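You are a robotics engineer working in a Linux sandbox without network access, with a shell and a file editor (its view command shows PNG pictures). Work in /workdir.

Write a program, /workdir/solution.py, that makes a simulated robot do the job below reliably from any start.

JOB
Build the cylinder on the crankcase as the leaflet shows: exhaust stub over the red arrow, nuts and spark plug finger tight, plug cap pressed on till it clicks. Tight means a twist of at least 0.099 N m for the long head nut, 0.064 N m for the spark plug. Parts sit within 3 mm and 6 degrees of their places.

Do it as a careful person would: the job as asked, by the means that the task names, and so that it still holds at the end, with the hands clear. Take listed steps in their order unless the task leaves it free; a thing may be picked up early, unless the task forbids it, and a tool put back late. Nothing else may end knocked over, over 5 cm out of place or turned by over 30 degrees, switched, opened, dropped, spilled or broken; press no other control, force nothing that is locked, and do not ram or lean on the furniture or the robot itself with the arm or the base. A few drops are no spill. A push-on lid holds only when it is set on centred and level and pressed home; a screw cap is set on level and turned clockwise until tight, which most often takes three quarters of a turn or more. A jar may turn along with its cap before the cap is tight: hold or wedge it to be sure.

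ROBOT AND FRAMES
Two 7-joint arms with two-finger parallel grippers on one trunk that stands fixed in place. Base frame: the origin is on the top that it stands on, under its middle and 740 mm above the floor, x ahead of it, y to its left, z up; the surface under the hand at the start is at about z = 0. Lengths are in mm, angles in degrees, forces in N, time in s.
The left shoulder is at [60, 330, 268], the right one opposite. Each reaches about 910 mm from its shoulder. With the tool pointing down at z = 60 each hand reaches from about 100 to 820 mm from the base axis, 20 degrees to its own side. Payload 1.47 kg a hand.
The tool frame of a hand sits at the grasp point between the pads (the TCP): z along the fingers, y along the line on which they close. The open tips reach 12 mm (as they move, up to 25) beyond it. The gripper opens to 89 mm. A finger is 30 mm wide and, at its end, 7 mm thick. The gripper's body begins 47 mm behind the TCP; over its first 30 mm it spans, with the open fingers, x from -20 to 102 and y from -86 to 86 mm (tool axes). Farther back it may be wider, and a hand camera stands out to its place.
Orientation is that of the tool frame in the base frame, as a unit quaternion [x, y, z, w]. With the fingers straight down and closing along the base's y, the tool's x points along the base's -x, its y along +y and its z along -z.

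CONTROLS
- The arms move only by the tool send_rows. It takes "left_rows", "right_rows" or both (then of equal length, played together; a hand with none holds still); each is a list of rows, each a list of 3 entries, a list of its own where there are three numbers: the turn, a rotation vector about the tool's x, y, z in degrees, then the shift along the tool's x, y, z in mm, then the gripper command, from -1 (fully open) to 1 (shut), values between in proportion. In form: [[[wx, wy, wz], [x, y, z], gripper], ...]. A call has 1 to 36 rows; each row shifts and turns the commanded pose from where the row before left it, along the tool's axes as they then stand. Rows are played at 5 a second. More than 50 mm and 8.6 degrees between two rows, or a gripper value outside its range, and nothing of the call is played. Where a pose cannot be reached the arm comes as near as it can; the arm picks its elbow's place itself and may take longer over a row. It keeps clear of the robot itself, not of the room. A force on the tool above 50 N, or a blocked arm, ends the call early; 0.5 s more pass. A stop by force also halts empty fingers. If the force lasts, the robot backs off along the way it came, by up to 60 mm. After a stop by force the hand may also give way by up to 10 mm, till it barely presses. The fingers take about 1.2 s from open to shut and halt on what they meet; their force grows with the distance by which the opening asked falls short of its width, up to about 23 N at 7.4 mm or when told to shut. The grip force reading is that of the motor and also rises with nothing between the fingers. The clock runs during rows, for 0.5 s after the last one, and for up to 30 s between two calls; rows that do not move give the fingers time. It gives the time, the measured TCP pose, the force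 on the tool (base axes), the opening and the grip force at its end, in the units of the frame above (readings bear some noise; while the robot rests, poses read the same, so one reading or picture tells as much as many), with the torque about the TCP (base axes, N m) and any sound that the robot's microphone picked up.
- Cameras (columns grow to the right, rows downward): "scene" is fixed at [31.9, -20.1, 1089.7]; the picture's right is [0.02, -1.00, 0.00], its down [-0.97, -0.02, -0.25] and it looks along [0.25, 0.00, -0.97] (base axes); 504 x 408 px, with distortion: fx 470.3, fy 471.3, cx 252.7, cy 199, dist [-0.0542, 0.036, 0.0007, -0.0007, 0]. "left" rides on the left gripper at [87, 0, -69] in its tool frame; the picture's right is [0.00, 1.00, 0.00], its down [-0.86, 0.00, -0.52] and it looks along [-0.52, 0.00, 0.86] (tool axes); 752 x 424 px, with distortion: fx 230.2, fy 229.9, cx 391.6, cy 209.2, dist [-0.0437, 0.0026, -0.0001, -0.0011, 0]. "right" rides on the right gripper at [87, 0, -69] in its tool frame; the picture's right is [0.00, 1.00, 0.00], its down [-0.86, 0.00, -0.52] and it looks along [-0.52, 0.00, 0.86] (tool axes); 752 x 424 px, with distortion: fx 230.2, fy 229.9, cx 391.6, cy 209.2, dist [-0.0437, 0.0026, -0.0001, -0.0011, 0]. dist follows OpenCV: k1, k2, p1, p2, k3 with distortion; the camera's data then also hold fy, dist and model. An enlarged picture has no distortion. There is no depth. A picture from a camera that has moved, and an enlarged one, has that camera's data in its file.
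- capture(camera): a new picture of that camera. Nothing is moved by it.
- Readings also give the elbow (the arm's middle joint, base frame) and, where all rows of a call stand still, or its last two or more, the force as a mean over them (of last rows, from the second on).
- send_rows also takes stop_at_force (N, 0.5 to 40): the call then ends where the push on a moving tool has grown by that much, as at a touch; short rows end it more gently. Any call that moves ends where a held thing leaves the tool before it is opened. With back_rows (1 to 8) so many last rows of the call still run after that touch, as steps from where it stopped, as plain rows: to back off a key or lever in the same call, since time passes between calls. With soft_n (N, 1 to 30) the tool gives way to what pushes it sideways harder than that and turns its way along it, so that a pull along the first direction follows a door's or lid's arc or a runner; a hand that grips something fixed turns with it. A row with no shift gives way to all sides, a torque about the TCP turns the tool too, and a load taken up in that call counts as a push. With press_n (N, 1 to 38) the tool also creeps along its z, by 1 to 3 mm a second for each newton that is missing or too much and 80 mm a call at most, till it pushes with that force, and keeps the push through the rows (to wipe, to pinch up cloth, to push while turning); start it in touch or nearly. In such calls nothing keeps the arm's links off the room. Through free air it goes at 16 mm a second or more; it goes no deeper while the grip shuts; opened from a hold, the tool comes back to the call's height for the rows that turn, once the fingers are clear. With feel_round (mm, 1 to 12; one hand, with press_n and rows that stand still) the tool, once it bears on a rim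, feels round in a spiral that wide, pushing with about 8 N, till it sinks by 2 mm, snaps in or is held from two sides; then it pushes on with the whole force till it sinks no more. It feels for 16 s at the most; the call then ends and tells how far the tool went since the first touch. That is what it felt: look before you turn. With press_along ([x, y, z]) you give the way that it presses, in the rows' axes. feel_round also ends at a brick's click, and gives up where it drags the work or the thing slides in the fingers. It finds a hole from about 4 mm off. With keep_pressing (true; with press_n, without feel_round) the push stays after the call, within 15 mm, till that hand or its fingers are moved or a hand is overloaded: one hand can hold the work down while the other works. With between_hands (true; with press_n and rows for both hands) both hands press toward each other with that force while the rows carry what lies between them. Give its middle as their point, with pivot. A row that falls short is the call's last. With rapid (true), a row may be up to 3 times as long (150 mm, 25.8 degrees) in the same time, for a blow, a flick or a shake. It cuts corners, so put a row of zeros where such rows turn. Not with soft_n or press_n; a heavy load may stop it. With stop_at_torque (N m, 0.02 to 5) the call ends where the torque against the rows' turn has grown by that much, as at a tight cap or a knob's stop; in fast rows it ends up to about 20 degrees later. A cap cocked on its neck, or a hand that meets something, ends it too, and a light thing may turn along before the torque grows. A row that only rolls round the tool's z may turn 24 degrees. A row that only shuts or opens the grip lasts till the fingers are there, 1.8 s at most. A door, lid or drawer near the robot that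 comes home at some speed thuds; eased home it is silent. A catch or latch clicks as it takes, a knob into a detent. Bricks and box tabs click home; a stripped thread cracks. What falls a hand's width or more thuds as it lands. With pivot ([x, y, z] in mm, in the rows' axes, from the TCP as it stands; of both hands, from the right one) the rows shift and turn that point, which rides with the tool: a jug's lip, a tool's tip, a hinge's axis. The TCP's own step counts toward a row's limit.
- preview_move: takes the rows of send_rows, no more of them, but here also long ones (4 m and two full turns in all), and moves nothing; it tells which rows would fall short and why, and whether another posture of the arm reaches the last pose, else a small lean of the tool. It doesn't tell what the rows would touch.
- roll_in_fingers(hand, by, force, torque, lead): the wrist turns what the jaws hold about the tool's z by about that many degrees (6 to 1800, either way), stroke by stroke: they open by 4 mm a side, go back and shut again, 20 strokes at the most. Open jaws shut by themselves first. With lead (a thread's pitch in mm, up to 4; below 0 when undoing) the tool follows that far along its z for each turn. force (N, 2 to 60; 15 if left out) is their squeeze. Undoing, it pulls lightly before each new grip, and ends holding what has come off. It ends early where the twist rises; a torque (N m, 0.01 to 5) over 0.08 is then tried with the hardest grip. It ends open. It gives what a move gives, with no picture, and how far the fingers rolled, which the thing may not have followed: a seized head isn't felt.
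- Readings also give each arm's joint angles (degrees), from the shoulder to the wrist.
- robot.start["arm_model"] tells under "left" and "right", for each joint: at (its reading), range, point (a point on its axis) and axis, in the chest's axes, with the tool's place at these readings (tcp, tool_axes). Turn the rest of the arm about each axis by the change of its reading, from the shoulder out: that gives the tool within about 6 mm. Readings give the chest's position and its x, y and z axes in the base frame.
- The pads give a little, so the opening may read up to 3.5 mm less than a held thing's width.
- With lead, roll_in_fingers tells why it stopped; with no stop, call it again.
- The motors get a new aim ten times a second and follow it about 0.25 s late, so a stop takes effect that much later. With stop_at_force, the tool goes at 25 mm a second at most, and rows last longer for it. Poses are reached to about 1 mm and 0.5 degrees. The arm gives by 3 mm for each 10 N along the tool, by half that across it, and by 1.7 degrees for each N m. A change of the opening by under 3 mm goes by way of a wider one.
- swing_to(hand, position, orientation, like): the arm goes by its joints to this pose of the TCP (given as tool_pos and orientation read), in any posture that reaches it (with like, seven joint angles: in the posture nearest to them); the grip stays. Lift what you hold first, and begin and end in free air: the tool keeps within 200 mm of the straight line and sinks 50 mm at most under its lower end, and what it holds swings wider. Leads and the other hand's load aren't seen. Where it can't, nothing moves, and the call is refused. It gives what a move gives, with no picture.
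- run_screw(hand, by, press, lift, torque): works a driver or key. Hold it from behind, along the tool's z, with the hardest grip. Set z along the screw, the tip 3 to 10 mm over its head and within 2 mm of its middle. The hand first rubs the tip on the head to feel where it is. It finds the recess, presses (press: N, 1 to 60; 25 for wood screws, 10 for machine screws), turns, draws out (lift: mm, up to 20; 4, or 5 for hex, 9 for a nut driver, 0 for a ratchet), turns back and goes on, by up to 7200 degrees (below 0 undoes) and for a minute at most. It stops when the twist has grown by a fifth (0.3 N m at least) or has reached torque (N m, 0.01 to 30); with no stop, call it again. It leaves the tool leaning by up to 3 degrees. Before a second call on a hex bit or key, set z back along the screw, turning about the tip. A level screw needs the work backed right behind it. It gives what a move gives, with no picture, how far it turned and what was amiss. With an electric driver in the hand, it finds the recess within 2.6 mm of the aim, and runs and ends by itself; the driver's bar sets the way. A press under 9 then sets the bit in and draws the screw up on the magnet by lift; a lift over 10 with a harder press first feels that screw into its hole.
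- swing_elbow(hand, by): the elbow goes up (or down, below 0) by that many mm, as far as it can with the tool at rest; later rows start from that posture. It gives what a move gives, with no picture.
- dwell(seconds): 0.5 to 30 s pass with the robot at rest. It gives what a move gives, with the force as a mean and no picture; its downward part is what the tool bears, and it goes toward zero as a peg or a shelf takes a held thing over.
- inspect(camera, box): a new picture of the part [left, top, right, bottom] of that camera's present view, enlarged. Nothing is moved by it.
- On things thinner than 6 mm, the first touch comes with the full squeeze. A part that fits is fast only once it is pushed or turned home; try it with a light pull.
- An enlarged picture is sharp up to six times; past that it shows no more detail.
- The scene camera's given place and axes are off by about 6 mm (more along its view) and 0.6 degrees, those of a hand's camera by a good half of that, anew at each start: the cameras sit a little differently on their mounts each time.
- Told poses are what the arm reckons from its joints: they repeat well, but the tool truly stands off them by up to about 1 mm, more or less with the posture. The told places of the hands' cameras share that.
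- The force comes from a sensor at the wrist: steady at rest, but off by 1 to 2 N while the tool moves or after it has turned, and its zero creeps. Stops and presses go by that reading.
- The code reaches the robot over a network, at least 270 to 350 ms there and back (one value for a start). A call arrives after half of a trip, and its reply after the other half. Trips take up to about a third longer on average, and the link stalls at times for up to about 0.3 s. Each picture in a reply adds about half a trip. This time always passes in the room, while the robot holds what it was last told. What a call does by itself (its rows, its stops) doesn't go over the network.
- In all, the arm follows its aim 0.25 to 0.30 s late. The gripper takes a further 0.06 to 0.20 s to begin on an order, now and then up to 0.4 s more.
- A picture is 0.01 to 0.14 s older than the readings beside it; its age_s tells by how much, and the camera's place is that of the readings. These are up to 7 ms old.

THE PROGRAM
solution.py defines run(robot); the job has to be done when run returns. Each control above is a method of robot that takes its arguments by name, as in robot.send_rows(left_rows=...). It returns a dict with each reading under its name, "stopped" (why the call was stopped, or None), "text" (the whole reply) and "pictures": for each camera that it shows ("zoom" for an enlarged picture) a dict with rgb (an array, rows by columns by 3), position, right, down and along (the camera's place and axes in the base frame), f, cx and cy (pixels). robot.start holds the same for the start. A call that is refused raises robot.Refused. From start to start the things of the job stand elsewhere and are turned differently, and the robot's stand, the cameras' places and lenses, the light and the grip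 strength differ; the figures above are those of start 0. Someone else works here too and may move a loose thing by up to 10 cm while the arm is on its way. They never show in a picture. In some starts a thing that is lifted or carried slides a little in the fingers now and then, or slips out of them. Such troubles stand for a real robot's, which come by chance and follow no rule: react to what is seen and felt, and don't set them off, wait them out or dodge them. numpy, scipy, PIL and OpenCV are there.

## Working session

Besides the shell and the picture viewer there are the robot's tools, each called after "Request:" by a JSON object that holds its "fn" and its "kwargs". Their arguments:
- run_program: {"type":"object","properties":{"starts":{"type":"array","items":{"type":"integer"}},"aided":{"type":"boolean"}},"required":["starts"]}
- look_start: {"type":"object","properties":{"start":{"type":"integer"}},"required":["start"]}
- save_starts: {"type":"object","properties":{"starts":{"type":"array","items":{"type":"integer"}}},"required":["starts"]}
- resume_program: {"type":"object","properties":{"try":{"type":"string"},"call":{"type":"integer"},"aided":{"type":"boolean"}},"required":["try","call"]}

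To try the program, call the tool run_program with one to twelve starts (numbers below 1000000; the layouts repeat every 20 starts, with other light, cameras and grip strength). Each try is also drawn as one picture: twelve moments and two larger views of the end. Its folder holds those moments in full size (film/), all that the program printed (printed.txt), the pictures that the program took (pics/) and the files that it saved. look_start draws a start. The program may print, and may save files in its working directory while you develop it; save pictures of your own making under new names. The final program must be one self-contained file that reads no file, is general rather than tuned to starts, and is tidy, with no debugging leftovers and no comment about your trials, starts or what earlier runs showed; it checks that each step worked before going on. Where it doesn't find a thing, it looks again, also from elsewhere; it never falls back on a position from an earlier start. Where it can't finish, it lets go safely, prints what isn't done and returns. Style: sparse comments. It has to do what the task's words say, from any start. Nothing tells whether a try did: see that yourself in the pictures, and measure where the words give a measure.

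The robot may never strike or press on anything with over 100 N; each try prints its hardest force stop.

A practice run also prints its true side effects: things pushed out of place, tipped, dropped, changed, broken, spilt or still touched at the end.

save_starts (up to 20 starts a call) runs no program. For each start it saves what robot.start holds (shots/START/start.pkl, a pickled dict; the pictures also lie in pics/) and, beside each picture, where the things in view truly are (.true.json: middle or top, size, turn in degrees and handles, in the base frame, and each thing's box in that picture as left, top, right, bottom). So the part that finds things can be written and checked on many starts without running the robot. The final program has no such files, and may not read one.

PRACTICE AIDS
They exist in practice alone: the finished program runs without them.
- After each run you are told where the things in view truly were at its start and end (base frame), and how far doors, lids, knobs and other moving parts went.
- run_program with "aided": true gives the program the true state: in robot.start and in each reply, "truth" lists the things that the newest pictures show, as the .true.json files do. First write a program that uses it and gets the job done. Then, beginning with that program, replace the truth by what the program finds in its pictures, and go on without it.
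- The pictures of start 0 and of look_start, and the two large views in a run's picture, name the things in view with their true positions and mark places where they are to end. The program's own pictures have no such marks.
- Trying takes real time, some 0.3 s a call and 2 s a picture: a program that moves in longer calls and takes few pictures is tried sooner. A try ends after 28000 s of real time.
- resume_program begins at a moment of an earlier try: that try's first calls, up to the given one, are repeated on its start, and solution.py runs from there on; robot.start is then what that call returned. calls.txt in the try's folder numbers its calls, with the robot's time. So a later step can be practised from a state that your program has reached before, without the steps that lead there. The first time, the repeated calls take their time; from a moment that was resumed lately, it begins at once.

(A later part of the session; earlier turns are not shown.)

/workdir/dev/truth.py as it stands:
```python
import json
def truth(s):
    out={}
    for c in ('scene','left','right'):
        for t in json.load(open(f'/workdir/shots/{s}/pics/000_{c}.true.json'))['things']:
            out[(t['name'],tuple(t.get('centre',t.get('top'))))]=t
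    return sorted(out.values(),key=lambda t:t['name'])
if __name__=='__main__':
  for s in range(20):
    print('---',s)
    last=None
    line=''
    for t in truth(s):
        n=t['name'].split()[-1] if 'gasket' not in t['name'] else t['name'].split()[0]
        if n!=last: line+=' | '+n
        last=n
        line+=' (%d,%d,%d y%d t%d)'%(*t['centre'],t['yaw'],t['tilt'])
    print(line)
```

```bash
cd /workdir && cat src/10_geom.py src/20_models.py
```

```text
"""Builds the cylinder on the crankcase with two arms and their hand cameras."""
from functools import lru_cache

import cv2
import numpy as np
from scipy.optimize import least_squares
from scipy.spatial.transform import Rotation

X, Y, Z = np.eye(3)


# Geometry. A pose is a 4 x 4 matrix; lengths are in mm, angles in degrees.

def unit(v):
    v = np.asarray(v, float)
    return v / np.maximum(np.linalg.norm(v, axis=-1, keepdims=True), 1e-9)


def norm(v):
    return float(np.linalg.norm(v))


def wrap(angle, period=360):
    return (angle + period / 2) % period - period / 2


def pose(place=(0, 0, 0), turn=(0, 0, 0)):
    T = np.eye(4)
    T[:3, :3] = Rotation.from_rotvec(np.radians(turn)).as_matrix()
    T[:3, 3] = place
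    return T


def spin(axis, angle):
    return pose(turn=axis * angle)


def placed(T, place):
    T = T.copy()
    T[:3, 3] = place
    return T


def shifted(T, by):
    return placed(T, T[:3, 3] + by)


def apply(T, points):
    return np.asarray(points, float) @ T[:3, :3].T + T[:3, 3]


def inv(T):
    return np.linalg.inv(T)


def turn_of(T):
    return Rotation.from_matrix(T[:3, :3]).as_rotvec(degrees=True)


def heading(v):
    return float(np.degrees(np.arctan2(v[1], v[0])))


def angle_between(a, b):
    return float(np.degrees(np.arccos(np.clip(unit(a) @ unit(b), -1, 1))))


def tilt_of(T):
    return angle_between(T[:3, 2], Z)


def levelled(T):
    return placed(spin(unit(np.cross(T[:3, 2], Z)), tilt_of(T)) @ T, T[:3, 3])


def between(A, B, share):
    return placed(A @ pose(turn=turn_of(inv(A) @ B) * share), A[:3, 3] + (B - A)[:3, 3] * share)


def hand_down(place, facing, lean=0):
    """Tool pose with the camera on the side given by facing; lean lifts that side."""
    return pose(place) @ spin(Z, facing) @ spin(X, 180) @ spin(Y, lean)


def ring(radius, sides=32):
    a = np.arange(sides) * 2 * np.pi / sides
    return radius * np.c_[np.cos(a), np.sin(a)]


def oblong(hx, hy, corner=0):
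    a = np.radians(np.linspace(0, 90, 6 if corner else 1))
    return np.vstack([np.c_[sx * (hx - corner) + corner * np.cos(a + k * np.pi / 2),
                            sy * (hy - corner) + corner * np.sin(a + k * np.pi / 2)]
                      for k, (sx, sy) in enumerate(((1, 1), (-1, 1), (-1, -1), (1, -1)))])


class Shape:
    """Convex solids, and edges as rows of (start, end, normal, other normal)."""

    def __init__(self, solids=(), edges=np.zeros((0, 4, 3)), sharp=np.zeros(0, bool)):
        self.solids, self.edges, self.sharp = list(solids), edges, sharp
        self.samples = {}

    def __add__(self, other):
        return Shape(self.solids + other.solids, np.vstack([self.edges, other.edges]),
                     np.r_[self.sharp, other.sharp])

    def at(self, T):
        R = T[:3, :3].T
        solids = [(apply(T, corners), normals @ R, offsets + normals @ R @ T[:3, 3])
                  for corners, normals, offsets in self.solids]
        edges = self.edges @ R
        edges[:, :2] += T[:3, 3]
        return Shape(solids, edges, self.sharp)

    def copies(self, places):
        return sum((self.at(pose([x, y, 0])) for x, y in places), Shape())

    def plain(self):
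        return Shape(self.solids)

    def corners(self):
        return np.vstack([solid[0] for solid in self.solids])

    def hides(self, points, eye):
        hidden = np.zeros(len(points), bool)
        rays = unit(eye - points)
        length = np.linalg.norm(eye - points, axis=1)
        for _, normals, offsets in self.solids:
            slope = rays @ normals.T + 1e-9
            t = (offsets - 0.08 - points @ normals.T) / slope
            enter = np.where(slope < 0, t, 0).max(1).clip(0)
            hidden |= enter < np.minimum(np.where(slope > 0, t, 1e9).min(1), length)
        return hidden

    def clearance(self, points, enough=15.0):
        for corners, normals, offsets in self.solids:
            near = ((points > corners.min(0) - max(enough, 0))
                    & (points < corners.max(0) + max(enough, 0))).all(1)
            if near.any():
                enough = min(enough, (points[near] @ normals.T - offsets).max(1).min())
        return enough

    def outline(self, eye, step):
        """Points and tangents of the edges that show from eye."""
        if step not in self.samples:
            along = self.edges[:, 1] - self.edges[:, 0]
            ends = np.r_[0, np.cumsum(np.linalg.norm(along, axis=1))]
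            s = np.arange(step / 2, ends[-1], step)
            k = np.searchsorted(ends, s) - 1
            tangents = unit(along)[k]
            self.samples[step] = k, self.edges[k, 0] + tangents * (s - ends[k])[:, None], tangents
        k, points, tangents = self.samples[step]
        front = np.einsum('ijk,ik->ij', self.edges[:, 2:], eye - self.edges[:, 0]) > 0
        shows = np.where(self.sharp, front.any(1), front[:, 0] != front[:, 1])[k]
        shows[shows] = ~self.hides(points[shows], eye)
        return points[shows], tangents[shows]


def prism(section, low, high, taper=1.0, rim=True):
    n = len(section)
    a, b = np.c_[section, np.full(n, low)], np.c_[section * taper, np.full(n, high)]
    a2, b2 = np.roll(a, -1, 0), np.roll(b, -1, 0)
    side, up = unit(np.cross(a2 - a, b - a)), np.tile(Z, (n, 1))
    edges = np.vstack([np.stack([a, a2, side, -up], 1), np.stack([b, b2, side, up], 1),
                       np.stack([a, b, side, np.roll(side, 1, 0)], 1)])
    solid = np.vstack([a, b]), np.vstack([side, Z, -Z]), np.r_[(side * a).sum(1), high, -low]
    return Shape([solid], edges, np.repeat([rim, rim, n <= 6], n))


def box(x0, x1, y0, y1, z0, z1):
    return prism(np.array([[x1, y1], [x0, y1], [x0, y0], [x1, y0]], float), z0, z1)


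def lathe(*profile):
    """A turned part from (height, radius) pairs; only its steps count as sharp."""
    shape = Shape()
    for k, ((z0, r0), (z1, r1)) in enumerate(zip(profile, profile[1:])):
        if z1 > z0:
            piece = prism(ring(r0), z0, z1, r1 / r0)
            piece.sharp[:32] = k == 0 or profile[k - 1][0] == z0
            piece.sharp[32:64] = k + 2 == len(profile) or profile[k + 2][0] == z1
            shape += piece
    return shape


def drawn(loop, height, normal=Z, closed=True):
    a = np.c_[loop, np.full(len(loop), height)]
    n = np.tile(normal, (len(a), 1))
    edges = np.stack([a, np.roll(a, -1, 0), n, n], 1)[:len(a) - (not closed)]
    return Shape((), edges, np.ones(len(edges), bool))


# The things of the job. The crankcase's frame lies on the table, its arrow pointing along -x.

STUDS = np.array([[-29, 29], [29, -29], [29, 29], [-29, -29]], float)
BOARD_TOP, PLATE_TOP, DECK, STUD_TOP = 10.0, 20.0, 72.0, 176.0
ARROW = np.array([[-57, 15], [-70, 0], [-57, -15]], float)

PLATE = prism(oblong(72, 70), BOARD_TOP, PLATE_TOP) + drawn(ARROW, PLATE_TOP + 0.3)
STUD = lathe((DECK, 4), (STUD_TOP - 1.5, 4), (STUD_TOP, 2.6)) + prism(ring(4.1), 159.9, 160.1)
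CRANKCASE = (PLATE + STUD.copies(STUDS)
             + prism(oblong(55, 46), PLATE_TOP, 30).plain()
             + prism(oblong(50, 40), 30, 64, np.array([0.8, 1])).plain()
             + box(-14, 14, -64, 64, 26, 52).plain()
             + prism(oblong(40, 40, 11), 64, DECK).plain() + drawn(oblong(40, 40, 11), DECK)
             + drawn(ring(23), DECK) + drawn(ring(6.2), DECK).copies(STUDS[:2])
             + lathe((DECK, 20), (103, 20), (107, 17)))


def eared_ring():
    a = np.radians(np.linspace(-90, 90, 13))
    b = np.radians(np.linspace(16.9, 73.1, 8))
    quarter = np.vstack([np.c_[41 + 9 * np.cos(a), 9 * np.sin(a)], 31 * np.c_[np.cos(b), np.sin(b)]])
    return np.vstack([quarter @ spin(Z, -45 - 90 * k)[:2, :2] for k in range(4)])


def bore(radius, low, high):
    return drawn(ring(radius), high) + drawn(ring(radius), low, -Z)


def head_fins():
    half = Shape()
    for y, x0, x1 in ((4, 18, 42.5), (-4, 18, 42.5), (11.7, 15.3, 42.5), (-11.7, 15.3, 42.5),
                      (20, -21, 21), (27.4, -19, 19), (35, -20, 20), (42, -26.5, 26.5)):
        half += box(x0, x1, y - 1, y + 1, 12, 24).plain()
        half += drawn(oblong((x1 - x0) / 2, 1) + [(x0 + x1) / 2, y], 24)
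    return half + half.at(spin(Z, 180))


DOWEL = lathe((0, 5.4), (14, 5.4)) + bore(4.4, 0, 14)
WASHER = lathe((0, 8), (1.6, 8)).plain() + bore(8, 0, 1.6) + bore(4.3, 0, 1.6)
NUT = prism(ring(7.4, 6), 0.1, 19.9) + bore(3.7, 0, 20)
PLUG = (lathe((0, 6.7), (11, 6.7), (11, 9.9), (13, 9.9), (13.1, 9.2), (17.3, 9.2))
        + prism(ring(11.9, 6), 17.3, 25.6)
        + lathe((25.6, 9.6), (27.8, 9.1), (27.8, 5.9), (55, 5.7), (55, 2.4), (58, 2.4), (60, 3.1), (64, 2.6)))
CAP = (lathe((0, 10.4), (12, 10.4), (13.4, 9.4), (13.4, 9.4), (40, 9.4), (42, 10.2), (46.5, 9.4), (50, 6.3),
             (50, 6.3), (56, 6.3)) + drawn(ring(3.3), 56))
BASE_GASKET = (prism(oblong(40, 40, 11), 0, 1).plain() + drawn(oblong(40, 40, 11), 1)
               + drawn(ring(23), 1) + drawn(ring(6.2), 1).copies(STUDS))
HEAD_GASKET = ((prism(ring(31), 0, 1) + prism(ring(9), 0, 1).copies(STUDS)).plain()
               + drawn(eared_ring(), 1) + drawn(ring(20.8), 1) + drawn(ring(4.7), 1).copies(STUDS))
STUB = lathe((42, 14), (53, 14), (53, 16), (61, 16)) + drawn(ring(11), 61)
STUB = STUB.at(pose([0, 0, 25], -90 * Y))
BARREL = ((prism(oblong(40, 40, 12.5), 0, 42, 45 / 40) + prism(oblong(45, 45, 14), 42, 66)).plain()
          + STUB + drawn(oblong(44.8, 44.8, 14), 66) + drawn(ring(20.5), 66) + drawn(ring(27), 66)
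          + (drawn(ring(6), 66) + drawn(ring(8.1), 66)).copies(STUDS))
HEAD = (prism(oblong(44, 44, 14), 0, 12) + drawn(ring(7.5), 12) + head_fins()
        + (prism(ring(9.8), 12, 24) + drawn(ring(4.7), 24)).copies(STUDS))
```

```bash
cd /workdir && cat src/30_vision.py src/40_arm.py dev/debug.py dev/lib.py
```

```text
# Pictures, and fitting shapes to their edges.

class View:
    def __init__(self, picture, mount=np.eye(4), cover=Shape()):
        self.rgb = picture['rgb'].astype(np.float32)
        self.f, self.centre = picture['f'], np.array([picture['cx'], picture['cy']])
        self.told = camera_pose(picture)
        self.camera = self.told @ mount
        self.cover = cover
        self.soft = cv2.GaussianBlur(np.sqrt(self.rgb + 12) * 20, (0, 0), 0.9)
        self.fields = {}

    @property
    def eye(self):
        return self.camera[:3, 3]

    def project(self, points):
        local = (points - self.eye) @ self.camera[:3, :3]
        return self.f * local[..., :2] / np.maximum(local[..., 2:], 1) + self.centre

    def ray(self, pixels):
        flat = (np.asarray(pixels, float) - self.centre) / self.f
        return unit(flat @ self.camera[:3, :2].T + self.camera[:3, 2])

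    def on_level(self, pixels, height):
        ray = self.ray(pixels)
        return self.eye + ray * (height - self.eye[2]) / np.minimum(ray[..., 2:], -0.01)

    def scale(self, point):
        return self.f / max((point - self.eye) @ self.camera[:3, 2], 1)

    def holds(self, pixels, margin=4):
        return ((pixels > margin) & (pixels < np.array(self.rgb.shape[1::-1]) - margin)).all(-1)

    def mask(self, shape):
        mask = np.zeros(self.rgb.shape[:2], np.uint8)
        for corners, _, _ in shape.solids:
            if ((corners - self.eye) @ self.camera[:3, 2]).min() > 5:
                cv2.fillConvexPoly(mask, cv2.convexHull(np.int32(self.project(corners).round())), 1)
        return mask

    def field(self, blur):
        """Edge directions as doubled angles, of even strength, spread over blur pixels."""
        blur = max(1, round(blur))
        if blur not in self.fields:
            gy, gx = np.gradient(self.soft, axis=(0, 1))
            xx, yy, xy = (gx * gx).sum(2), (gy * gy).sum(2), (gx * gy).sum(2)
            field = np.dstack([xx - yy, 2 * xy]) / (xx + yy + 30)[..., None]
            self.fields[blur] = cv2.GaussianBlur(field, (0, 0), blur)
        return self.fields[blur]

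    def outline(self, shape, T):
        step = 2.0 ** round(np.log2(5 / self.scale(T[:3, 3])))
        points, tangents = shape.outline(apply(inv(T), self.eye), step)
        points, tangents = apply(T, points), tangents @ T[:3, :3].T
        shows = self.holds(self.project(points))
        shows[shows] = ~self.cover.hides(points[shows], self.eye)
        points, tangents = points[shows], tangents[shows]
        pixels = self.project(points)
        along = unit(self.project(points + 0.1 * tangents) - pixels)
        return points, pixels, along, along[:, ::-1] * [1, -1], shows.sum() / max(len(shows), 1)

    def edge_offsets(self, pixels, along, across, reach):
        """For each pixel, the way across to the likeliest edge, and whether there is one."""
        s = np.arange(-reach - 2, reach + 3)
        grid = pixels[:, None] + across[:, None] * s[:, None]
        strip = sum(sample(self.soft, grid + along[:, None] * t) for t in (-2, -1, 0, 1, 2)) / 5
        slope = np.linalg.norm(strip[:, 2:] - strip[:, :-2], axis=2) / 2
        before, here, after = slope[:, :-2], slope[:, 1:-1], slope[:, 2:]
        peak = (here >= before) & (here > after) & (here > 2.5)
        merit = peak * here / (here + 10) * np.exp(-(s[2:-2] / reach) ** 2)
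        best = np.arange(len(pixels)), merit.argmax(1)
        bend = np.minimum(before + after - 2 * here, -1e-6)[best]
        return s[2:-2][best[1]] + np.clip((before - after)[best] / (2 * bend), -1, 1), peak[best]


def camera_pose(picture):
    T = pose(picture['position'])
    axes = np.array([picture['right'], picture['down'], picture['along']]).T
    T[:3, :3] = Rotation.from_matrix(axes).as_matrix()
    return T


def sample(image, pixels):
    return cv2.remap(image, pixels.astype(np.float32), None, cv2.INTER_LINEAR,
                     borderMode=cv2.BORDER_REPLICATE)


FLAT = (50, 50, 0.001, 0.001, 0.001, 30)
FREE = (50, 50, 50, 30, 30, 30)


def refine(view, shape, T, slack=FLAT, reach=2.5, axes=np.eye(3), prior=None):
    """Fits the pose to edges within reach; slack is its freedom along and about the axes."""
    prior = T if prior is None else prior
    stiffness = np.kron(np.eye(2), axes.T) / np.array(slack)[:, None]
    widest = max(3, reach * view.scale(T[:3, 3]))
    for width in np.r_[np.geomspace(widest, 3, 6), 3]:
        points, pixels, along, across, _ = view.outline(shape, T)
        if len(points) < 10:
            break
        offsets, found = view.edge_offsets(pixels, along, across, int(width))
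        edge = pixels + across * offsets[:, None]
        plane = unit(np.cross(view.ray(edge), view.ray(edge + along)))
        plane *= view.f / np.linalg.norm(points - view.eye, axis=1)[:, None]
        local = apply(inv(T), points)
        for spread in (width, width / 2, width / 4):
            points = apply(T, local)
            miss = ((points - view.eye) * plane).sum(1)
            weight = found / np.sqrt(1 + (miss / spread) ** 2) / (1 + width / 2)
            J = np.c_[plane, np.radians(np.cross(points - T[:3, 3], plane))]
            drift = np.r_[(T - prior)[:3, 3], turn_of(T @ inv(prior))]
            step = -np.linalg.lstsq(np.vstack([J * weight[:, None], stiffness]),
                                    np.r_[miss * weight, stiffness @ drift], rcond=None)[0]
            T = placed(pose(turn=step[3:]) @ T, T[:3, 3] + step[:3])
    return T


def match(view, shape, T):
    """The share of the shape's edges that the picture bears out."""
    points, pixels, along, across, shown = view.outline(shape, T)
    if len(points) < 15:
        return 0.0
    offsets, found = view.edge_offsets(pixels, along, across, 4)
    c, s = sample(view.field(1), pixels[None])[0].T
    aligned = c * (across[:, 0] ** 2 - across[:, 1] ** 2) + 2 * s * across.prod(1) > 0.7 * np.hypot(c, s)
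    close = np.abs(offsets) < 1.0 + 0.08 * view.scale(T[:3, 3])
    return float((found & close & aligned).mean() * min(1, shown / 0.3))


def sweep(view, shape, T, span, step, axes=(X, Y)):
    """The best place for the shape on a grid round T, with its score."""
    points, _, _, across, shown = view.outline(shape, T)
    if len(points) < 10:
        return 0.0, T
    keep = np.unique(np.linspace(0, len(points) - 1, 250).astype(int))
    points, across = points[keep], across[keep]
    line = np.arange(-int(span / step), int(span / step) + 1) * step
    moves = (line[:, None, None] * axes[0] + line[None, :, None] * axes[1]).reshape(-1, 3)
    field = view.field(0.6 * step * view.scale(T[:3, 3]))
    values = sample(field, view.project(points + moves[:, None]))
    doubled = np.c_[across[:, 0] ** 2 - across[:, 1] ** 2, 2 * across.prod(1)]
    score = (values * doubled).sum(2).mean(1) * min(1, shown / 0.3)
    return float(score.max()), shifted(T, moves[score.argmax()])


def locate(view, shape, guesses, span, step, slack=FLAT, tries=3):
    swept = sorted((sweep(view, shape, T, span, step) for T in guesses), key=lambda found: -found[0])
    fits = [refine(view, shape, T, slack, 1.5 * step) for _, T in swept[:tries]]
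    return max(((match(view, shape, T), T) for T in fits), key=lambda found: found[0])


def calibrate(views, fits):
    """The camera's seat on its mount and the crankcase's pose that make the views agree."""
    marks = np.vstack([np.c_[STUDS, np.full(4, STUD_TOP)], np.c_[2 * STUDS, np.full(4, PLATE_TOP)]])
    seen = [apply(inv(view.camera) @ T, marks) for view, T in zip(views, fits)]

    def unpack(x):
        return pose(x[:3], x[3:6]), pose([x[6], x[7], 0], Z * x[8])

    def misses(x):
        mount, case = unpack(x)
        gaps = [apply(view.told @ mount, local) - apply(case, marks) for view, local in zip(views, seen)]
        return np.r_[np.ravel(gaps), x[:3] / 8, x[3:6]]

    result = least_squares(misses, np.r_[np.zeros(6), fits[0][:2, 3], heading(fits[0][:3, 0])])
    return *unpack(result.x), np.abs(result.fun[:-6]).max()


# The arms.

OPEN = 88.8


def tip_reach(gap):
    return np.sqrt(55 ** 2 - (gap / 2 - 9) ** 2) - 30


@lru_cache(None)
def hand_boxes(gap):
    """The finger boxes and the body boxes of a hand, in its tool frame."""
    y, tip = gap / 2, tip_reach(gap)
    knuckle_y = np.interp(gap, [0, 45, OPEN], [53, 73, 87])
    knuckle_z = np.interp(gap, [0, 45, OPEN], [-34, -44, -60])
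    side = [(-15, 15, y, y + 7, tip - 38, tip), (-8, 8, y + 7, y + 13.5, tip - 50, tip - 8),
            (-14, 14, y + 2, y + 20, -50, tip - 38), (-8, 8, y + 13, y + 36, -70, tip - 50),
            (-8, 8, 40, knuckle_y, -90, knuckle_z)]
    both = [b for s in side for b in (s, (s[0], s[1], -s[3], -s[2], s[4], s[5]))]
    return both[:4], both[4:] + [(-25, 25, -51, 51, -80, -46), (-37, 37, -51, 51, -190, -80),
                                 (-58, -30, -20, 20, -120, -78), (74, 114, -14, 14, -102, -61),
                                 (30, 90, -6, 6, -120, -82)]


@lru_cache(None)
def hand_shape(gap):
    fingers, body = hand_boxes(gap)
    return sum((box(*b).plain() for b in fingers + body[:7]), Shape())


@lru_cache(None)
def hand_points(gap):
    def skin(limits, step):
        low, high = np.array(limits[::2]), np.array(limits[1::2])
        grid = np.stack(np.meshgrid(*(np.linspace(a, b, int((b - a) / step) + 2)
                                      for a, b in zip(low, high))), -1).reshape(-1, 3)
        return grid[((grid == low) | (grid == high)).any(1)]

    fingers, body = hand_boxes(gap)
    return np.vstack([skin(b, 5) for b in fingers]), np.vstack([skin(b, 9) for b in body])


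class Trouble(Exception):
    """A step did not go as planned."""


class Arm:
    def __init__(self, robot, side):
        self.robot, self.side = robot, side
        start = robot.start
        model = start['arm_model'][side]
        chest = pose(start['chest position'])
        chest[:3, :3] = np.array(start['chest axes']).T
        self.read(start)
        self.aim, self.grip = self.tool, -1.0
        self.zero, self.limits = np.array(model['at']), np.array(model['range']).T
        self.pivots = apply(chest, model['point'])
        self.axes = unit(np.array(model['axis']) @ chest[:3, :3].T)
        self.zero_tool = placed(self.tool, apply(chest, model['tcp']))
        self.shoulder = self.pivots[0]
        self.outward = np.sign(self.shoulder[1])
        self.lens = start['pictures'][side]
        self.camera = inv(self.tool) @ camera_pose(self.lens)
        self.mount = np.eye(4)
        self.case = None

    def read(self, reply):
        self.tool = pose(reply[self.side + '_tool_pos'])
        self.tool[:3, :3] = Rotation.from_quat(reply[self.side + '_orientation']).as_matrix()
        self.gap = reply[self.side + '_finger_gap']
        self.force = np.array(reply.get(self.side + '_mean force', reply[self.side + '_wrist_force']))
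        self.joints = np.array(reply[self.side + '_joint angles'])
        self.reply = reply
        return reply

    @property
    def place(self):
        return self.tool[:3, 3]

    def forward(self, joints):
        T, pivots, axes = np.eye(4), [], []
        turns = Rotation.from_rotvec(self.axes * np.radians(joints - self.zero)[:, None]).as_matrix()
        for R, pivot, axis in zip(turns, self.pivots, self.axes):
            pivots.append(apply(T, pivot))
            axes.append(T[:3, :3] @ axis)
            T = T @ np.vstack([np.c_[R, pivot - R @ pivot], [0, 0, 0, 1]])
        return T @ self.zero_tool, np.array(pivots), np.array(axes)

    def posture(self, T):
        """Joint angles for T with the elbow up, or None if that is out of easy reach."""
        wrist = apply(T, -247 * Z) - self.shoulder
        joints = np.array([heading(wrist) * self.axes[0, 2], -10, 0, 130, 0, 60, 0])
        now, _, axes = self.forward(joints)
        joints[6] = np.degrees(np.arctan2(np.cross(now[:3, 0], T[:3, 0]) @ axes[6], now[:3, 0] @ T[:3, 0]))
        for _ in range(30):
            now, pivots, axes = self.forward(joints)
            miss = np.r_[(T - now)[:3, 3], 200 * np.radians(turn_of(T @ inv(now)))]
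            if norm(miss) < 0.3:
                joints[6] = wrap(joints[6])
                spare = np.minimum(joints - self.limits[0], self.limits[1] - joints)
                easy = (spare > [10, 10, 10, 4, 10, 10, 14]).all() and joints[3] > 42 and joints[5] > 12
                return joints if easy else None
            J = np.vstack([np.cross(axes, now[:3, 3] - pivots).T, 200 * axes.T])
            J[:, 2] = 0
            step = np.degrees(np.linalg.solve(J.T @ J + 20 * np.eye(7), J.T @ miss))
            joints += step * min(1, 20 / np.abs(step).max())
        return None

    def rows(self, poses, step=45, turn=8.4):
        rows, last = [], self.aim
        for T in poses:
            change = inv(last) @ T
            count = int(max(norm(change[:3, 3]) / step, norm(turn_of(change)) / turn)) + 1
            way = [between(last, T, k / count) for k in range(count + 1)]
            for A, B in zip(way, way[1:]):
                change = inv(A) @ B
                rows.append([turn_of(change).tolist(), change[:3, 3].tolist(), self.grip])
            last = T
        return rows

    def send(self, rows, **options):
        """Plays the rows; tells whether they ran to their end."""
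        for k in range(0, len(rows), 36):
            reply = self.read(self.robot.send_rows(**{self.side + '_rows': rows[k:k + 36]}, **options))
            for turn, shift, _ in rows[k:k + 36]:
                self.aim = self.aim @ pose(shift, turn)
            miss = inv(self.aim) @ self.tool
            if reply['stopped'] or 'press_n' in options or norm(miss[:3, 3]) > 4 or norm(turn_of(miss)) > 2:
                self.aim = self.tool
            if reply['stopped']:
                return False
        return True

    def rest(self, count=2, **options):
        return self.send([[[0, 0, 0], [0, 0, 0], self.grip]] * count, **options)

    def move(self, *poses, step=45):
        if not self.send(self.rows(poses + poses[-1:], step)):
            raise Trouble(f'the {self.side} arm was stopped: {self.reply["stopped"]}')

    def settle(self, T, within=0.3):
        """Corrects the pose until the tool stands right over T."""
        for _ in range(5):
            miss = (T - self.tool)[:3, 3]
            if norm(miss[:2]) < within and abs(miss[2]) < 1 and norm(turn_of(inv(T) @ self.tool)) < 0.5:
                return
            self.aim = between(self.aim, self.tool, 0.8)
            self.move(T)

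    def feel(self, T, force, step=4):
        """Moves toward T gently; tells whether it got there without a touch."""
        return self.send(self.rows([T], step), stop_at_force=force)

    def open_to(self, gap):
        self.grip = float(np.clip(1 - 2 * gap / OPEN, -1, 1))
        self.rest(3)

    def swing(self, T):
        self.read(self.robot.swing_to(hand=self.side, position=T[:3, 3].tolist(),
                                      orientation=Rotation.from_matrix(T[:3, :3]).as_quat().tolist(),
                                      like=self.posture(T).tolist()))
        self.aim = self.tool

    def picture(self, frame):
        reply = self.robot.inspect(camera=self.side, box=[int(round(v)) for v in frame])
        return View(reply['pictures']['zoom'], self.mount, hand_shape(round(self.gap)).at(self.tool))

    def look(self, point, radius):
        """An enlarged picture of what lies within radius of the point."""
        local = apply(inv(self.tool @ self.camera @ self.mount), point)
        depth = max(local[2], 20)
        flat = local[:2] / depth
        size = np.array(self.lens['rgb'].shape[1::-1])
        share = self.lens['f'] * radius / depth * np.hypot(1, flat[1]) / size[1]
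        half = size * np.clip(share, 1 / 12, 1 / 2)
        flat *= 1 + self.lens['dist'][0] * min(flat @ flat, 4)
        middle = np.clip(self.lens['f'] * flat + [self.lens['cx'], self.lens['cy']], half, size - half)
        return self.picture(np.r_[middle - half, middle + half])

# ---- development only ----
import pickle, sys, traceback, time as _time
_OUT=open('out.txt','w'); _N=[0]; _T=[0.0]; _V=[0]; _TRUTH=[None]
np.set_printoptions(precision=2,suppress=True,linewidth=200)
def ps(T): return f'{T[:3,3]} yaw {heading(T[:3,0]):.1f} tilt {tilt_of(T):.1f}'
def log(*a):
    print(f'[{_N[0]} {_T[0]:.0f}s]',*[ps(x) if isinstance(x,np.ndarray) and x.shape==(4,4) else (round(float(x),2) if isinstance(x,(float,np.floating)) else x) for x in a],file=_OUT); _OUT.flush()
class Spy:
    def __init__(s,r): s.r=r; s.start=r.start; s.Refused=r.Refused
    def __getattr__(s,n):
        def f(**k):
            _N[0]+=1
            try: r=getattr(s.r,n)(**k)
            except s.Refused as e:
                log('  REFUSED',n,e); raise
            _T[0]=r.get('time',_T[0]); _TRUTH[0]=r.get('truth',_TRUTH[0])
            ex=[l for l in r['text'].split('\n') if not l.startswith(('left_','right_','chest','time')) and 'joints allow' not in l and 'of its own' not in l and 'every row is in reach' not in l]
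            side=k.get('hand') or ('left' if 'left_rows' in k else 'right')
            if ex or r['stopped']: log('  >',n,side,{a:b for a,b in k.items() if 'rows' not in a and n!='swing_to'},ex,*[r.get(side+x) for x in('_tool_pos','_wrist_force','_wrist_torque','_finger_gap')])
            return r
        return f
_picture=Arm.picture
def _pic(self,frame):
    v=_picture(self,frame); _V[0]+=1; v.id=_V[0]
    pickle.dump(dict(png=cv2.imencode('.png',v.rgb.astype('u1'))[1],f=v.f,centre=v.centre,told=v.told,mount=self.mount,tool=self.tool,gap=self.gap,case=self.case,side=self.side,call=_N[0]),open(f'v{v.id:03d}.pkl','wb'))
    return v
Arm.picture=_pic
import glob, pickle, sys, json, time
for f in sorted(glob.glob('/workdir/src/*.py')): exec(compile(open(f).read(),f,'exec'))
np.set_printoptions(precision=2,suppress=True,linewidth=170)
def overlay(view,items,name=None,k=1,flip=False):
    im=cv2.resize(view.rgb.astype('u1')[:,:,::-1],None,fx=k,fy=k,interpolation=cv2.INTER_CUBIC).copy()
    for shape,T in items:
        pts,px,al,ac,_=view.outline(shape,T)
        if len(px)==0: continue
        off,fo=view.edge_offsets(px,al,ac,4)
        for p,o,f in zip(px,off,fo):
            cv2.circle(im,tuple(int(v) for v in ((p+.5)*k-.5)*16),12,(0,255,0) if f and abs(o)<1.3 else (255,0,255),-1,cv2.LINE_AA,4)
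    if flip: im=im[::-1,::-1]
    if name: cv2.imwrite(f'/workdir/view/{name}.png',im)
    return im
def ps(T): return f'{T[:3,3]} yaw {heading(T[:3,0]):.1f} tilt {tilt_of(T):.1f}'
def last(start=None):
    return sorted(glob.glob('/workdir/runs/*' if start is None else f'/workdir/runs/*_start{start}'))[-1]
def load(d,i):
    p=pickle.load(open(f'{d}/v{i:03d}.pkl','rb')); T=p['told']
    v=View(dict(rgb=cv2.imdecode(p['png'],1),f=p['f'],cx=p['centre'][0],cy=p['centre'][1],position=T[:3,3],right=T[:3,0],down=T[:3,1],along=T[:3,2]),p['mount'],hand_shape(round(p['gap'])).at(p['tool']))
    v.tool,v.case,v.gap,v.side,v.id=p['tool'],p['case'],p['gap'],p['side'],i
    return v
def grid(ims,cols,name='a',k=1):
    H=max(i.shape[0] for i in ims); W=max(i.shape[1] for i in ims); M=np.zeros(((len(ims)+cols-1)//cols*H,cols*W,3),'u1')
    for j,i in enumerate(ims): M[j//cols*H:j//cols*H+i.shape[0],j%cols*W:j%cols*W+i.shape[1]]=i
    cv2.imwrite(f'/workdir/view/{name}.png',cv2.resize(M,None,fx=k,fy=k,interpolation=cv2.INTER_AREA))
```

```bash
cd /workdir && python3 dev/truth.py && sed -n '/^def run/,$p' solution.py && cat dev/t1.py && ls runs/008_start0 | head -50 && cat runs/008_start0/out.txt | cut -c1-250 | head -30
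```

```text
--- 0
 | barrel (359,160,43 y-90 t0) | copper (360,295,18 y-90 t0) | head (233,173,22 y122 t0) | leaflet (570,-61,133 y-91 t0) | green (233,295,18 y-90 t0) | washer (210,-140,18 y-90 t0) (210,-195,18 y-90 t0) (210,-250,18 y-90 t0) (210,-305,18 y-90 t0) | dowel (363,17,17 y-82 t0) | nut (142,-271,7 y82 t90) (307,-322,20 y155 t0) (457,-356,7 y87 t90) (413,-17,20 y122 t0) | cap (332,-173,38 y31 t0) | plug (138,-126,32 y120 t0)
--- 1
 | barrel (441,55,43 y90 t0) | copper (410,245,18 y-90 t0) | head (201,124,21 y117 t9) | green (283,245,18 y-90 t0) | washer (260,-190,18 y-90 t0) (260,-245,18 y-90 t0) (260,-300,18 y-90 t0) (260,-355,18 y-90 t0) | dowel (261,-423,17 y-162 t0) (346,-235,17 y-34 t0) | nut (290,-255,20 y167 t0) (437,-243,20 y123 t0) (302,-165,20 y-81 t0) (222,-204,20 y113 t0) | cap (453,-131,38 y7 t0) | plug (501,-301,32 y160 t0)
--- 2
 | barrel (409,160,43 y-90 t0) | copper (410,295,18 y-90 t0) | head (237,174,22 y131 t0) | green (283,295,18 y-90 t0) | washer (260,-140,18 y-90 t0) (260,-195,18 y-90 t0) (260,-250,18 y-90 t0) (260,-305,18 y-90 t0) | dowel (224,-338,17 y-136 t0) (273,-103,17 y-151 t0) | nut (356,-187,20 y125 t0) (473,-233,20 y65 t0) (177,-336,10 y8 t0) (163,-154,10 y-73 t0) | cap (241,-382,38 y-178 t0) | plug (413,-88,42 y57 t0)
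--- 3
 | barrel (409,260,43 y-90 t0) | copper (410,395,18 y-90 t0) | head (201,249,21 y-115 t10) | green (283,395,18 y-90 t0) | washer (260,-40,18 y-90 t0) (260,-95,18 y-90 t0) (260,-150,18 y-90 t0) (260,-205,18 y-90 t0) | dowel (359,-11,17 y50 t0) (299,-144,17 y-46 t0) | nut (338,-269,20 y-109 t0) (180,164,10 y56 t0) (470,67,20 y-131 t0) (402,-319,7 y76 t90) | cap (290,-263,38 y-79 t0) | plug (213,-66,42 y-105 t0)
--- 4
 | barrel (409,276,43 y47 t0) | copper (410,395,18 y-90 t0) | head (248,275,22 y-100 t0) | green (283,395,18 y-90 t0) | washer (260,-40,18 y-90 t0) (260,-95,18 y-90 t0) (260,-150,18 y-90 t0) (260,-205,18 y-90 t0) | dowel (351,-136,17 y-59 t0) (172,-22,7 y-8 t0) | nut (437,132,20 y-112 t0) (382,-33,20 y76 t0) (381,-192,20 y28 t0) (432,-17,20 y104 t0) | cap (424,-273,38 y-168 t0) | plug (419,-98,42 y-147 t0)
--- 5
 | barrel (351,176,43 y103 t0) | copper (360,295,18 y-90 t0) | head (204,182,22 y71 t0) | green (233,295,18 y-90 t0) | washer (210,-140,18 y-90 t0) (210,-195,18 y-90 t0) (210,-250,18 y-90 t0) (210,-305,18 y-90 t0) | dowel (408,-34,17 y9 t0) (144,-163,7 y-71 t0) | nut (274,-248,20 y-114 t0) (229,-399,20 y123 t0) (304,-200,20 y174 t0) (342,12,20 y-179 t0) | cap (425,-295,38 y-11 t0) | plug (117,-199,32 y99 t0)
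--- 6
 | barrel (433,58,43 y-178 t0) | copper (410,345,18 y-90 t0) | head (203,192,21 y-61 t10) | green (283,345,18 y-90 t0) | washer (260,-90,18 y-90 t0) (260,-145,18 y-90 t0) (260,-200,18 y-90 t0) (260,-255,18 y-90 t0) | dowel (164,-206,7 y-4 t0) (179,30,7 y-66 t0) | nut (223,-221,20 y166 t0) (392,-311,20 y84 t0) (334,-264,20 y-177 t0) (435,-274,20 y-110 t0) | cap (464,-165,38 y-61 t0) | plug (451,-83,42 y-67 t0)
--- 7
 | barrel (409,210,43 y-90 t0) | copper (410,345,18 y-90 t0) | head (251,217,22 y177 t0) | green (283,345,18 y-90 t0) | washer (260,-90,18 y-90 t0) (260,-145,18 y-90 t0) (260,-200,18 y-90 t0) (260,-255,18 y-90 t0) | dowel (378,-153,17 y55 t0) (172,-140,7 y-74 t0) | nut (297,-187,20 y141 t0) (353,-241,20 y90 t0) (412,26,20 y95 t0) (262,-374,7 y-5 t90) | cap (457,-321,38 y6 t0) | plug (150,-109,9 y-1 t99)
--- 8
 | barrel (359,160,43 y-90 t0) | copper (360,295,18 y-90 t0) | head (199,182,22 y69 t0) | green (233,295,18 y-90 t0) | washer (210,-140,18 y-90 t0) (210,-195,18 y-90 t0) (210,-250,18 y-90 t0) (210,-305,18 y-90 t0) | dowel (130,-126,7 y-21 t0) (444,59,7 y-173 t0) | nut (124,7,10 y168 t0) (273,-415,10 y-22 t0) (330,-182,20 y92 t0) (428,-46,20 y48 t0) | cap (305,-117,38 y-178 t0) | plug (381,16,42 y50 t0)
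--- 9
 | barrel (437,187,43 y-76 t0) | copper (410,345,18 y-90 t0) | stand (300,40,93 y-90 t0) | head (275,210,22 y-90 t0) | green (283,345,18 y-90 t0) | washer (260,-90,18 y-90 t0) (260,-145,18 y-90 t0) (260,-200,18 y-90 t0) (260,-255,18 y-90 t0) | dowel (162,-61,7 y28 t0) | nut (421,-332,20 y100 t0) (504,-168,7 y-91 t90) (179,-248,10 y-99 t0) (501,-110,7 y-86 t90) | cap (287,-381,10 y-3 t90) | plug (302,-305,42 y-23 t0)
--- 10
 | barrel (403,190,43 y21 t0) | copper (410,345,18 y-90 t0) | head (273,180,22 y91 t0) | green (283,345,18 y-90 t0) | washer (260,-90,18 y-90 t0) (260,-145,18 y-90 t0) (260,-200,18 y-90 t0) (260,-255,18 y-90 t0) | dowel (196,-101,7 y-35 t0) (470,-130,17 y1 t0) | nut (338,-287,20 y164 t0) (403,-131,20 y167 t0) (438,-227,20 y92 t0) (187,-248,10 y126 t0) | cap (200,-287,28 y45 t0) | plug (428,45,42 y-128 t0)
--- 11
 | barrel (442,191,43 y-12 t0) | copper (410,345,18 y-90 t0) | head (196,221,20 y164 t9) | green (283,345,18 y-90 t0) | washer (260,-90,18 y-90 t0) (260,-145,18 y-90 t0) (260,-200,18 y-90 t0) (260,-255,18 y-90 t0) | dowel (322,-92,17 y162 t0) (292,-292,17 y8 t0) | nut (242,138,20 y-38 t0) (442,53,20 y-49 t0) (489,-295,10 y-62 t0) (198,-146,7 y-46 t90) | cap (222,-218,38 y-160 t0) | plug (223,-279,42 y-40 t0)
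--- 12
 | barrel (359,160,43 y-90 t0) | copper (360,295,18 y-90 t0) | head (122,131,18 y-66 t6) | green (233,295,18 y-90 t0) | washer (210,-140,18 y-90 t0) (210,-195,18 y-90 t0) (210,-250,18 y-90 t0) (210,-305,18 y-90 t0) | dowel (418,-28,17 y158 t0) (386,-93,17 y17 t0) | nut (178,-113,20 y7 t0) (129,-121,10 y105 t0) (371,-180,20 y-144 t0) (177,-150,20 y95 t0) | cap (239,-357,38 y-171 t0) | plug (442,-294,32 y149 t0)
--- 13
 | barrel (362,206,43 y-1 t0) | copper (410,345,18 y-90 t0) | head (205,228,21 y-102 t11) | green (283,345,18 y-90 t0) | washer (260,-90,18 y-90 t0) (260,-145,18 y-90 t0) (260,-200,18 y-90 t0) (260,-255,18 y-90 t0) | dowel (413,-367,7 y56 t0) (491,-269,7 y-39 t0) | nut (421,87,20 y-61 t0) (433,-194,20 y41 t0) (465,-54,20 y134 t0) (365,-281,20 y-70 t0) | cap (182,-307,10 y92 t90) | plug (411,46,42 y36 t0)
--- 14
 | barrel (447,5,43 y-174 t0) | copper (410,295,18 y-90 t0) | head (346,145,22 y137 t0) | green (283,295,18 y-90 t0) | washer (260,-140,18 y-90 t0) (260,-195,18 y-90 t0) (260,-250,18 y-90 t0) (260,-305,18 y-90 t0) | dowel (461,-200,17 y80 t0) (417,-238,17 y-55 t0) | nut (448,-111,20 y-108 t0) (352,-347,20 y-163 t0) (226,-225,20 y-17 t0) (193,-150,10 y76 t0) | cap (164,-75,28 y-154 t0) | plug (200,-266,32 y-91 t0)
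--- 15
 | barrel (422,200,43 y139 t0) | copper (410,345,18 y-90 t0) | head (218,214,22 y63 t0) | green (283,345,18 y-90 t0) | washer (260,-90,18 y-90 t0) (260,-145,18 y-90 t0) (260,-200,18 y-90 t0) (260,-255,18 y-90 t0) | dowel (166,-240,7 y-110 t0) (415,-357,7 y-102 t0) | nut (163,58,10 y165 t0) (448,90,20 y110 t0) (334,-267,20 y46 t0) (466,-184,20 y-60 t0) | cap (342,-339,38 y-31 t0) | plug (357,-135,42 y164 t0)
--- 16
 | barrel (279,140,43 y10 t0) | copper (360,295,18 y-90 t0) | head (123,155,18 y-19 t7) | green (233,295,18 y-90 t0) | washer (210,-140,18 y-90 t0) (210,-195,18 y-90 t0) (210,-250,18 y-90 t0) (210,-305,18 y-90 t0) | dowel (112,-264,7 y-139 t0) (171,-334,17 y-108 t0) | nut (413,-344,20 y-100 t0) (261,-358,20 y162 t0) (411,-174,20 y110 t0) (258,-191,20 y89 t0) | cap (456,-21,21 y155 t65) | plug (388,-111,42 y-83 t0)
--- 17
 | barrel (409,210,43 y-90 t0) | copper (410,345,18 y-90 t0) | head (172,201,17 y-88 t7) | green (283,345,18 y-90 t0) | washer (260,-90,18 y-90 t0) (260,-145,18 y-90 t0) (260,-200,18 y-90 t0) (260,-255,18 y-90 t0) | dowel (356,-301,17 y-68 t0) (204,-119,7 y-100 t0) | nut (196,-301,10 y-105 t0) (451,103,20 y112 t0) (342,-331,20 y0 t0) (177,-63,10 y-122 t0) | cap (223,-82,38 y151 t0) | plug (513,-167,16 y149 t71)
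--- 18
 | barrel (409,210,43 y-90 t0) | copper (410,345,18 y-90 t0) | head (202,205,21 y-52 t9) | green (283,345,18 y-90 t0) | washer (260,-90,18 y-90 t0) (260,-145,18 y-90 t0) (260,-200,18 y-90 t0) (260,-255,18 y-90 t0) | dowel (450,68,17 y117 t0) (177,51,7 y126 t0) | nut (419,-34,20 y-8 t0) (172,-189,10 y-147 t0) (314,-111,20 y146 t0) (424,-232,20 y158 t0) | cap (447,12,38 y80 t0) | plug (441,-171,42 y-155 t0)
--- 19
 | barrel (409,110,43 y-90 t0) | copper (410,245,18 y-90 t0) | head (205,111,21 y108 t11) | green (283,245,18 y-90 t0) | washer (260,-190,18 y-90 t0) (260,-245,18 y-90 t0) (260,-300,18 y-90 t0) (260,-355,18 y-90 t0) | dowel (452,-36,17 y-155 t0) (349,-199,17 y10 t0) | nut (491,24,10 y45 t0) (190,-390,7 y-80 t90) (425,-228,20 y104 t0) (421,-305,20 y28 t0) | cap (212,-422,38 y-51 t0) | plug (354,-167,42 y-168 t0)
def run(robot):
    robot=Spy(robot)
    L,R=Arm(robot,'left'),Arm(robot,'right')
    L.mount=pose([-2.72,1.68,4.09],[-0.1,-0.23,0.05]); R.mount=pose([-0.72,-3.56,-2.89],[0.15,0.14,0.13])
    L.move(hand_down([380,300,340],210)); L.swing(hand_down([380,300,340],0)); R.swing(hand_down([380,-250,340],0))
    full=[0,0,752,424]
    for A,sg in ((L,1),(R,-1)):
        A.move(hand_down([400,sg*330,260],sg*90,-25)); A.picture(full)
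        A.move(hand_down([300,sg*230,230],0)); A.move(hand_down([170,sg*130,200],sg*45,-45)); A.picture(full)
        A.move(hand_down([350,sg*300,300],0))
    R.move(hand_down([300,-130,300],0)); R.move(hand_down([230,0,300],0,-15)); R.picture(full); R.move(hand_down([350,-300,300],0))
    L.move(hand_down([380,330,350],60)); L.swing(hand_down([420,220,310],90,-59))
    def show(A,B,p,facing,opening,width,top,depth,height,S,rad):
        T=hand_down([p[0],p[1],top-depth+tip_reach(width)],facing)
        up=placed(T,[p[0],p[1],200])
        A.move(up); A.open_to(opening); A.move(shifted(T,Z*(depth+8))); A.settle(shifted(T,Z*(depth+8))); f0=A.force
        log('down',A.feel(T,6),A.tool); A.open_to(0); log('gap',A.gap,A.force,A.reply[A.side+'_finger_force'])
        A.move(up); log('gap',A.gap,A.force-f0)
        H=hand_down(S,0); A.move(H); c=apply(H,Z*(tip_reach(width)-depth+height/2))
        W=B.aim; B.move(placed(W,[400,S[1]+B.outward*150,c[2]+30]))
        log('side',B.look(c,rad).id,'own',A.look(c,rad).id,A.gap)
        H2=hand_down(S,A.outward*-70,35); A.move(H2); B.look(apply(H2,Z*(tip_reach(width)-depth+height/2)),rad*1.2)
        B.move(W); A.move(H,up); A.move(shifted(T,Z*8)); A.feel(shifted(T,-Z*2),3,1); A.open_to(opening); A.move(up)
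    S=[400,-200,290]
    show(R,L,[363,17],0,25,11,24,8,14,S,20)
    show(R,L,[413,-17.5],28.6,28,13,30,10,20,S,20)
    show(R,L,[332,-173],0,36,20,66,25,56,S,45)
    R.move(hand_down([250,-130,250],0))
    show(R,L,[137.6,-126.6],30.4,30,12,64,25,64,S,45)
    R.move(hand_down([300,-200,300],0)); L.move(hand_down([380,250,300],0))
    R.move(hand_down([380,-330,350],-60)); R.swing(hand_down([420,-160,290],-90,-59))
    show(L,R,[367,160.7+32.5],0,40,24.5,76,20,66,[400,160,290],60)
    show(L,R,[232.8,173.9],32.2,OPEN,86,34,9,24,[400,130,260],50)
exec(open('/workdir/dev/lib.py').read())
MO={}
for d,C in [('005_start0',[250,-10,0])]+[(f'006_start{s}',None) for s in (7,9,16,17)]:
  L=pickle.load(open(f'runs/{d}/log.pkl','rb')); C=L.get('C',C)
  for side in ('left','right'):
    vs=[View(L[n]) for n in L if n.startswith(side) and not n.endswith('tips')]
    fs=[locate(v,CRANKCASE,[pose(C)],14,2,FREE) for v in vs]
    mo,case,err=calibrate(vs,[f[1] for f in fs]); MO[int(d.split('start')[1]),side]=mo
    print(d,side,np.array([f[0] for f in fs]),mo[:3,3],turn_of(mo),ps(shifted(case,-np.array(C))),round(err,2))
    print('    ',*[apply(v.told@mo@inv(v.told)@f[1],[0,0,176])-apply(case,[0,0,176]) for v,f in zip(vs,fs)])
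pickle.dump(MO,open('dev/mounts.pkl','wb'))
L=pickle.load(open('runs/004_start0/log.pkl','rb'))
def side(n,c,zs=(-5,70),half=20,k=10):
    v=View(L[n],MO[0,'right']); c=np.array(c,float); r=unit(np.cross(c-v.eye,Z))
    P=c+r*(np.arange(-half*k,half*k)/k)[None,:,None]+Z*(np.arange(zs[1]*k,zs[0]*k,-1)/k)[:,None,None]
    return sample(v.rgb,v.project(P))
def top(v,z,x=(0,600),y=(-600,600),k=1.5):
    xs=np.arange(x[1],x[0],-1/k); ys=np.arange(y[1],y[0],-1/k)
    P=np.stack(np.broadcast_arrays(xs[:,None],ys[None],z),-1); px=v.project(P)
    return sample(v.rgb,px)*v.holds(px)[...,None]
L=pickle.load(open('runs/006_start9/log.pkl','rb'))
a,b=[top(View(L['survey_'+s],MO[9,s]),10) for s in ('left','right')]
a[:,840:]=b[:,840:]; cv2.imwrite('view/a.png',a[:,:,::-1])
vl,vr=[View(L['survey_'+s],MO[9,s]) for s in ('left','right')]
o=np.array([0,1263]); o2=np.array([752,1263]); C=L['C']
print('board',[v.on_level(np.array(p)-oo,10)-C for v,oo,p in ((vl,o,(164,1381)),(vl,o,(226,1611)),(vr,o2,(1256,1379)),(vr,o2,(1221,1609)))])
print('holder',[vr.on_level(np.array(p)-o2,z)-C for p,z in (((1098,1458),22),((1126,1487),22),((1009,1476),15),((1058,1475),15),((1172,1470),20))])
print('base',[vr.on_level(np.array(p)-o2,10) for p in ((1195,1657),)], vl.on_level(np.array((310,1658))-o,10))
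calls.txt
film
film.png
out.txt
pics
printed.txt
solution.py
v001.pkl
v002.pkl
v003.pkl
v004.pkl
v005.pkl
v006.pkl
v007.pkl
v008.pkl
v009.pkl
v010.pkl
v011.pkl
v012.pkl
v013.pkl
v014.pkl
v015.pkl
v016.pkl
v017.pkl
v018.pkl
v019.pkl
v020.pkl
v021.pkl
v022.pkl
v023.pkl
[27 61s] down True [363.1  16.8  40.6] yaw 0.1 tilt 179.7
[28 63s] gap 10.8 [-0.04 -0.37  0.02] 23.2
[29 64s] gap 10.8 [-0.3 -1.1 -0.2]
[33 69s] side 6 own 7 10.8
[39 86s]   > send_rows right {'stop_at_force': 3} ["stopped in row 11 (right hand): the force on the tool changed by as much as was asked; the commanded pose now lies on the row's line, as far along as the tool got"] [363.2, 17.0, 40.5] [0.0, 0.0, 0.
[45 97s] down True [413.2 -17.6  44.4] yaw 28.2 tilt 179.7
[46 98s] gap 13.2 [-0.1  -0.14  0.38] 22.6
[47 100s] gap 13.2 [ 0.5 -0.3 -0.1]
[51 105s] side 9 own 10 13.2
[57 121s]   > send_rows right {'stop_at_force': 3} ["stopped in row 11 (right hand): the force on the tool changed by as much as was asked; the commanded pose now lies on the row's line, as far along as the tool got"] [413.0, -17.7, 44.4] [0.1, -0.3,
[68 139s] down True [ 331.9 -172.5   65.8] yaw -0.1 tilt 179.9
[69 141s] gap 19.6 [-0.02  0.02  0.12] 22.6
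[70 143s] gap 19.6 [-0.1 -0.1 -0.5]
[74 147s] side 12 own 13 19.6
[80 162s]   > send_rows right {'stop_at_force': 3} ["stopped in row 10 (right hand): the force on the tool changed by as much as was asked; the commanded pose now lies on the row's line, as far along as the tool got"] [331.8, -172.7, 65.9] [0.4, 0.1,
[92 182s] down True [ 137.5 -126.7   63.2] yaw 30.1 tilt 179.6
[93 184s] gap 12.0 [ 0.14 -0.11  0.25] 23.8
[94 186s] gap 12.0 [-0.2 -0.3 -0.3]
[98 191s] side 15 own 16 12.0
[104 207s]   > send_rows right {'stop_at_force': 3} ["stopped in row 11 (right hand): the force on the tool changed by as much as was asked; the commanded pose now lies on the row's line, as far along as the tool got"] [138.1, -126.4, 63.7] [0.0, 0.2
[114 230s] down True [367.4 193.1  81. ] yaw -0.1 tilt 179.9
[115 232s] gap 30.0 [-0.57 -1.92  0.33] 23.0
[116 233s] gap 30.0 [-2.8 -2.1 -3.8]
[120 237s] side 18 own 19 30.0
[126 252s]   > send_rows left {'stop_at_force': 3} ["stopped in row 11 (left hand): the force on the tool changed by as much as was asked; the commanded pose now lies on the row's line, as far along as the tool got"] [366.7, 193.9, 81.8] [0.1, -0.3, 
[137 269s] down True [232.4 173.8  38.6] yaw 32.3 tilt 179.9
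[138 271s] gap 86.8 [-0.06  0.15  0.83] 22.7
[139 273s] gap 86.8 [ 0.1  0.  -3.3]
[143 277s] side 21 own 22 86.8
[149 292s]   > send_rows left {'stop_at_force': 3} ["stopped in row 11 (left hand): the force on the tool changed by as much as was asked; the commanded pose now lies on the row's line, as far along as the tool got"] [232.6, 174.2, 38.8] [-0.3, 0.2, 
```

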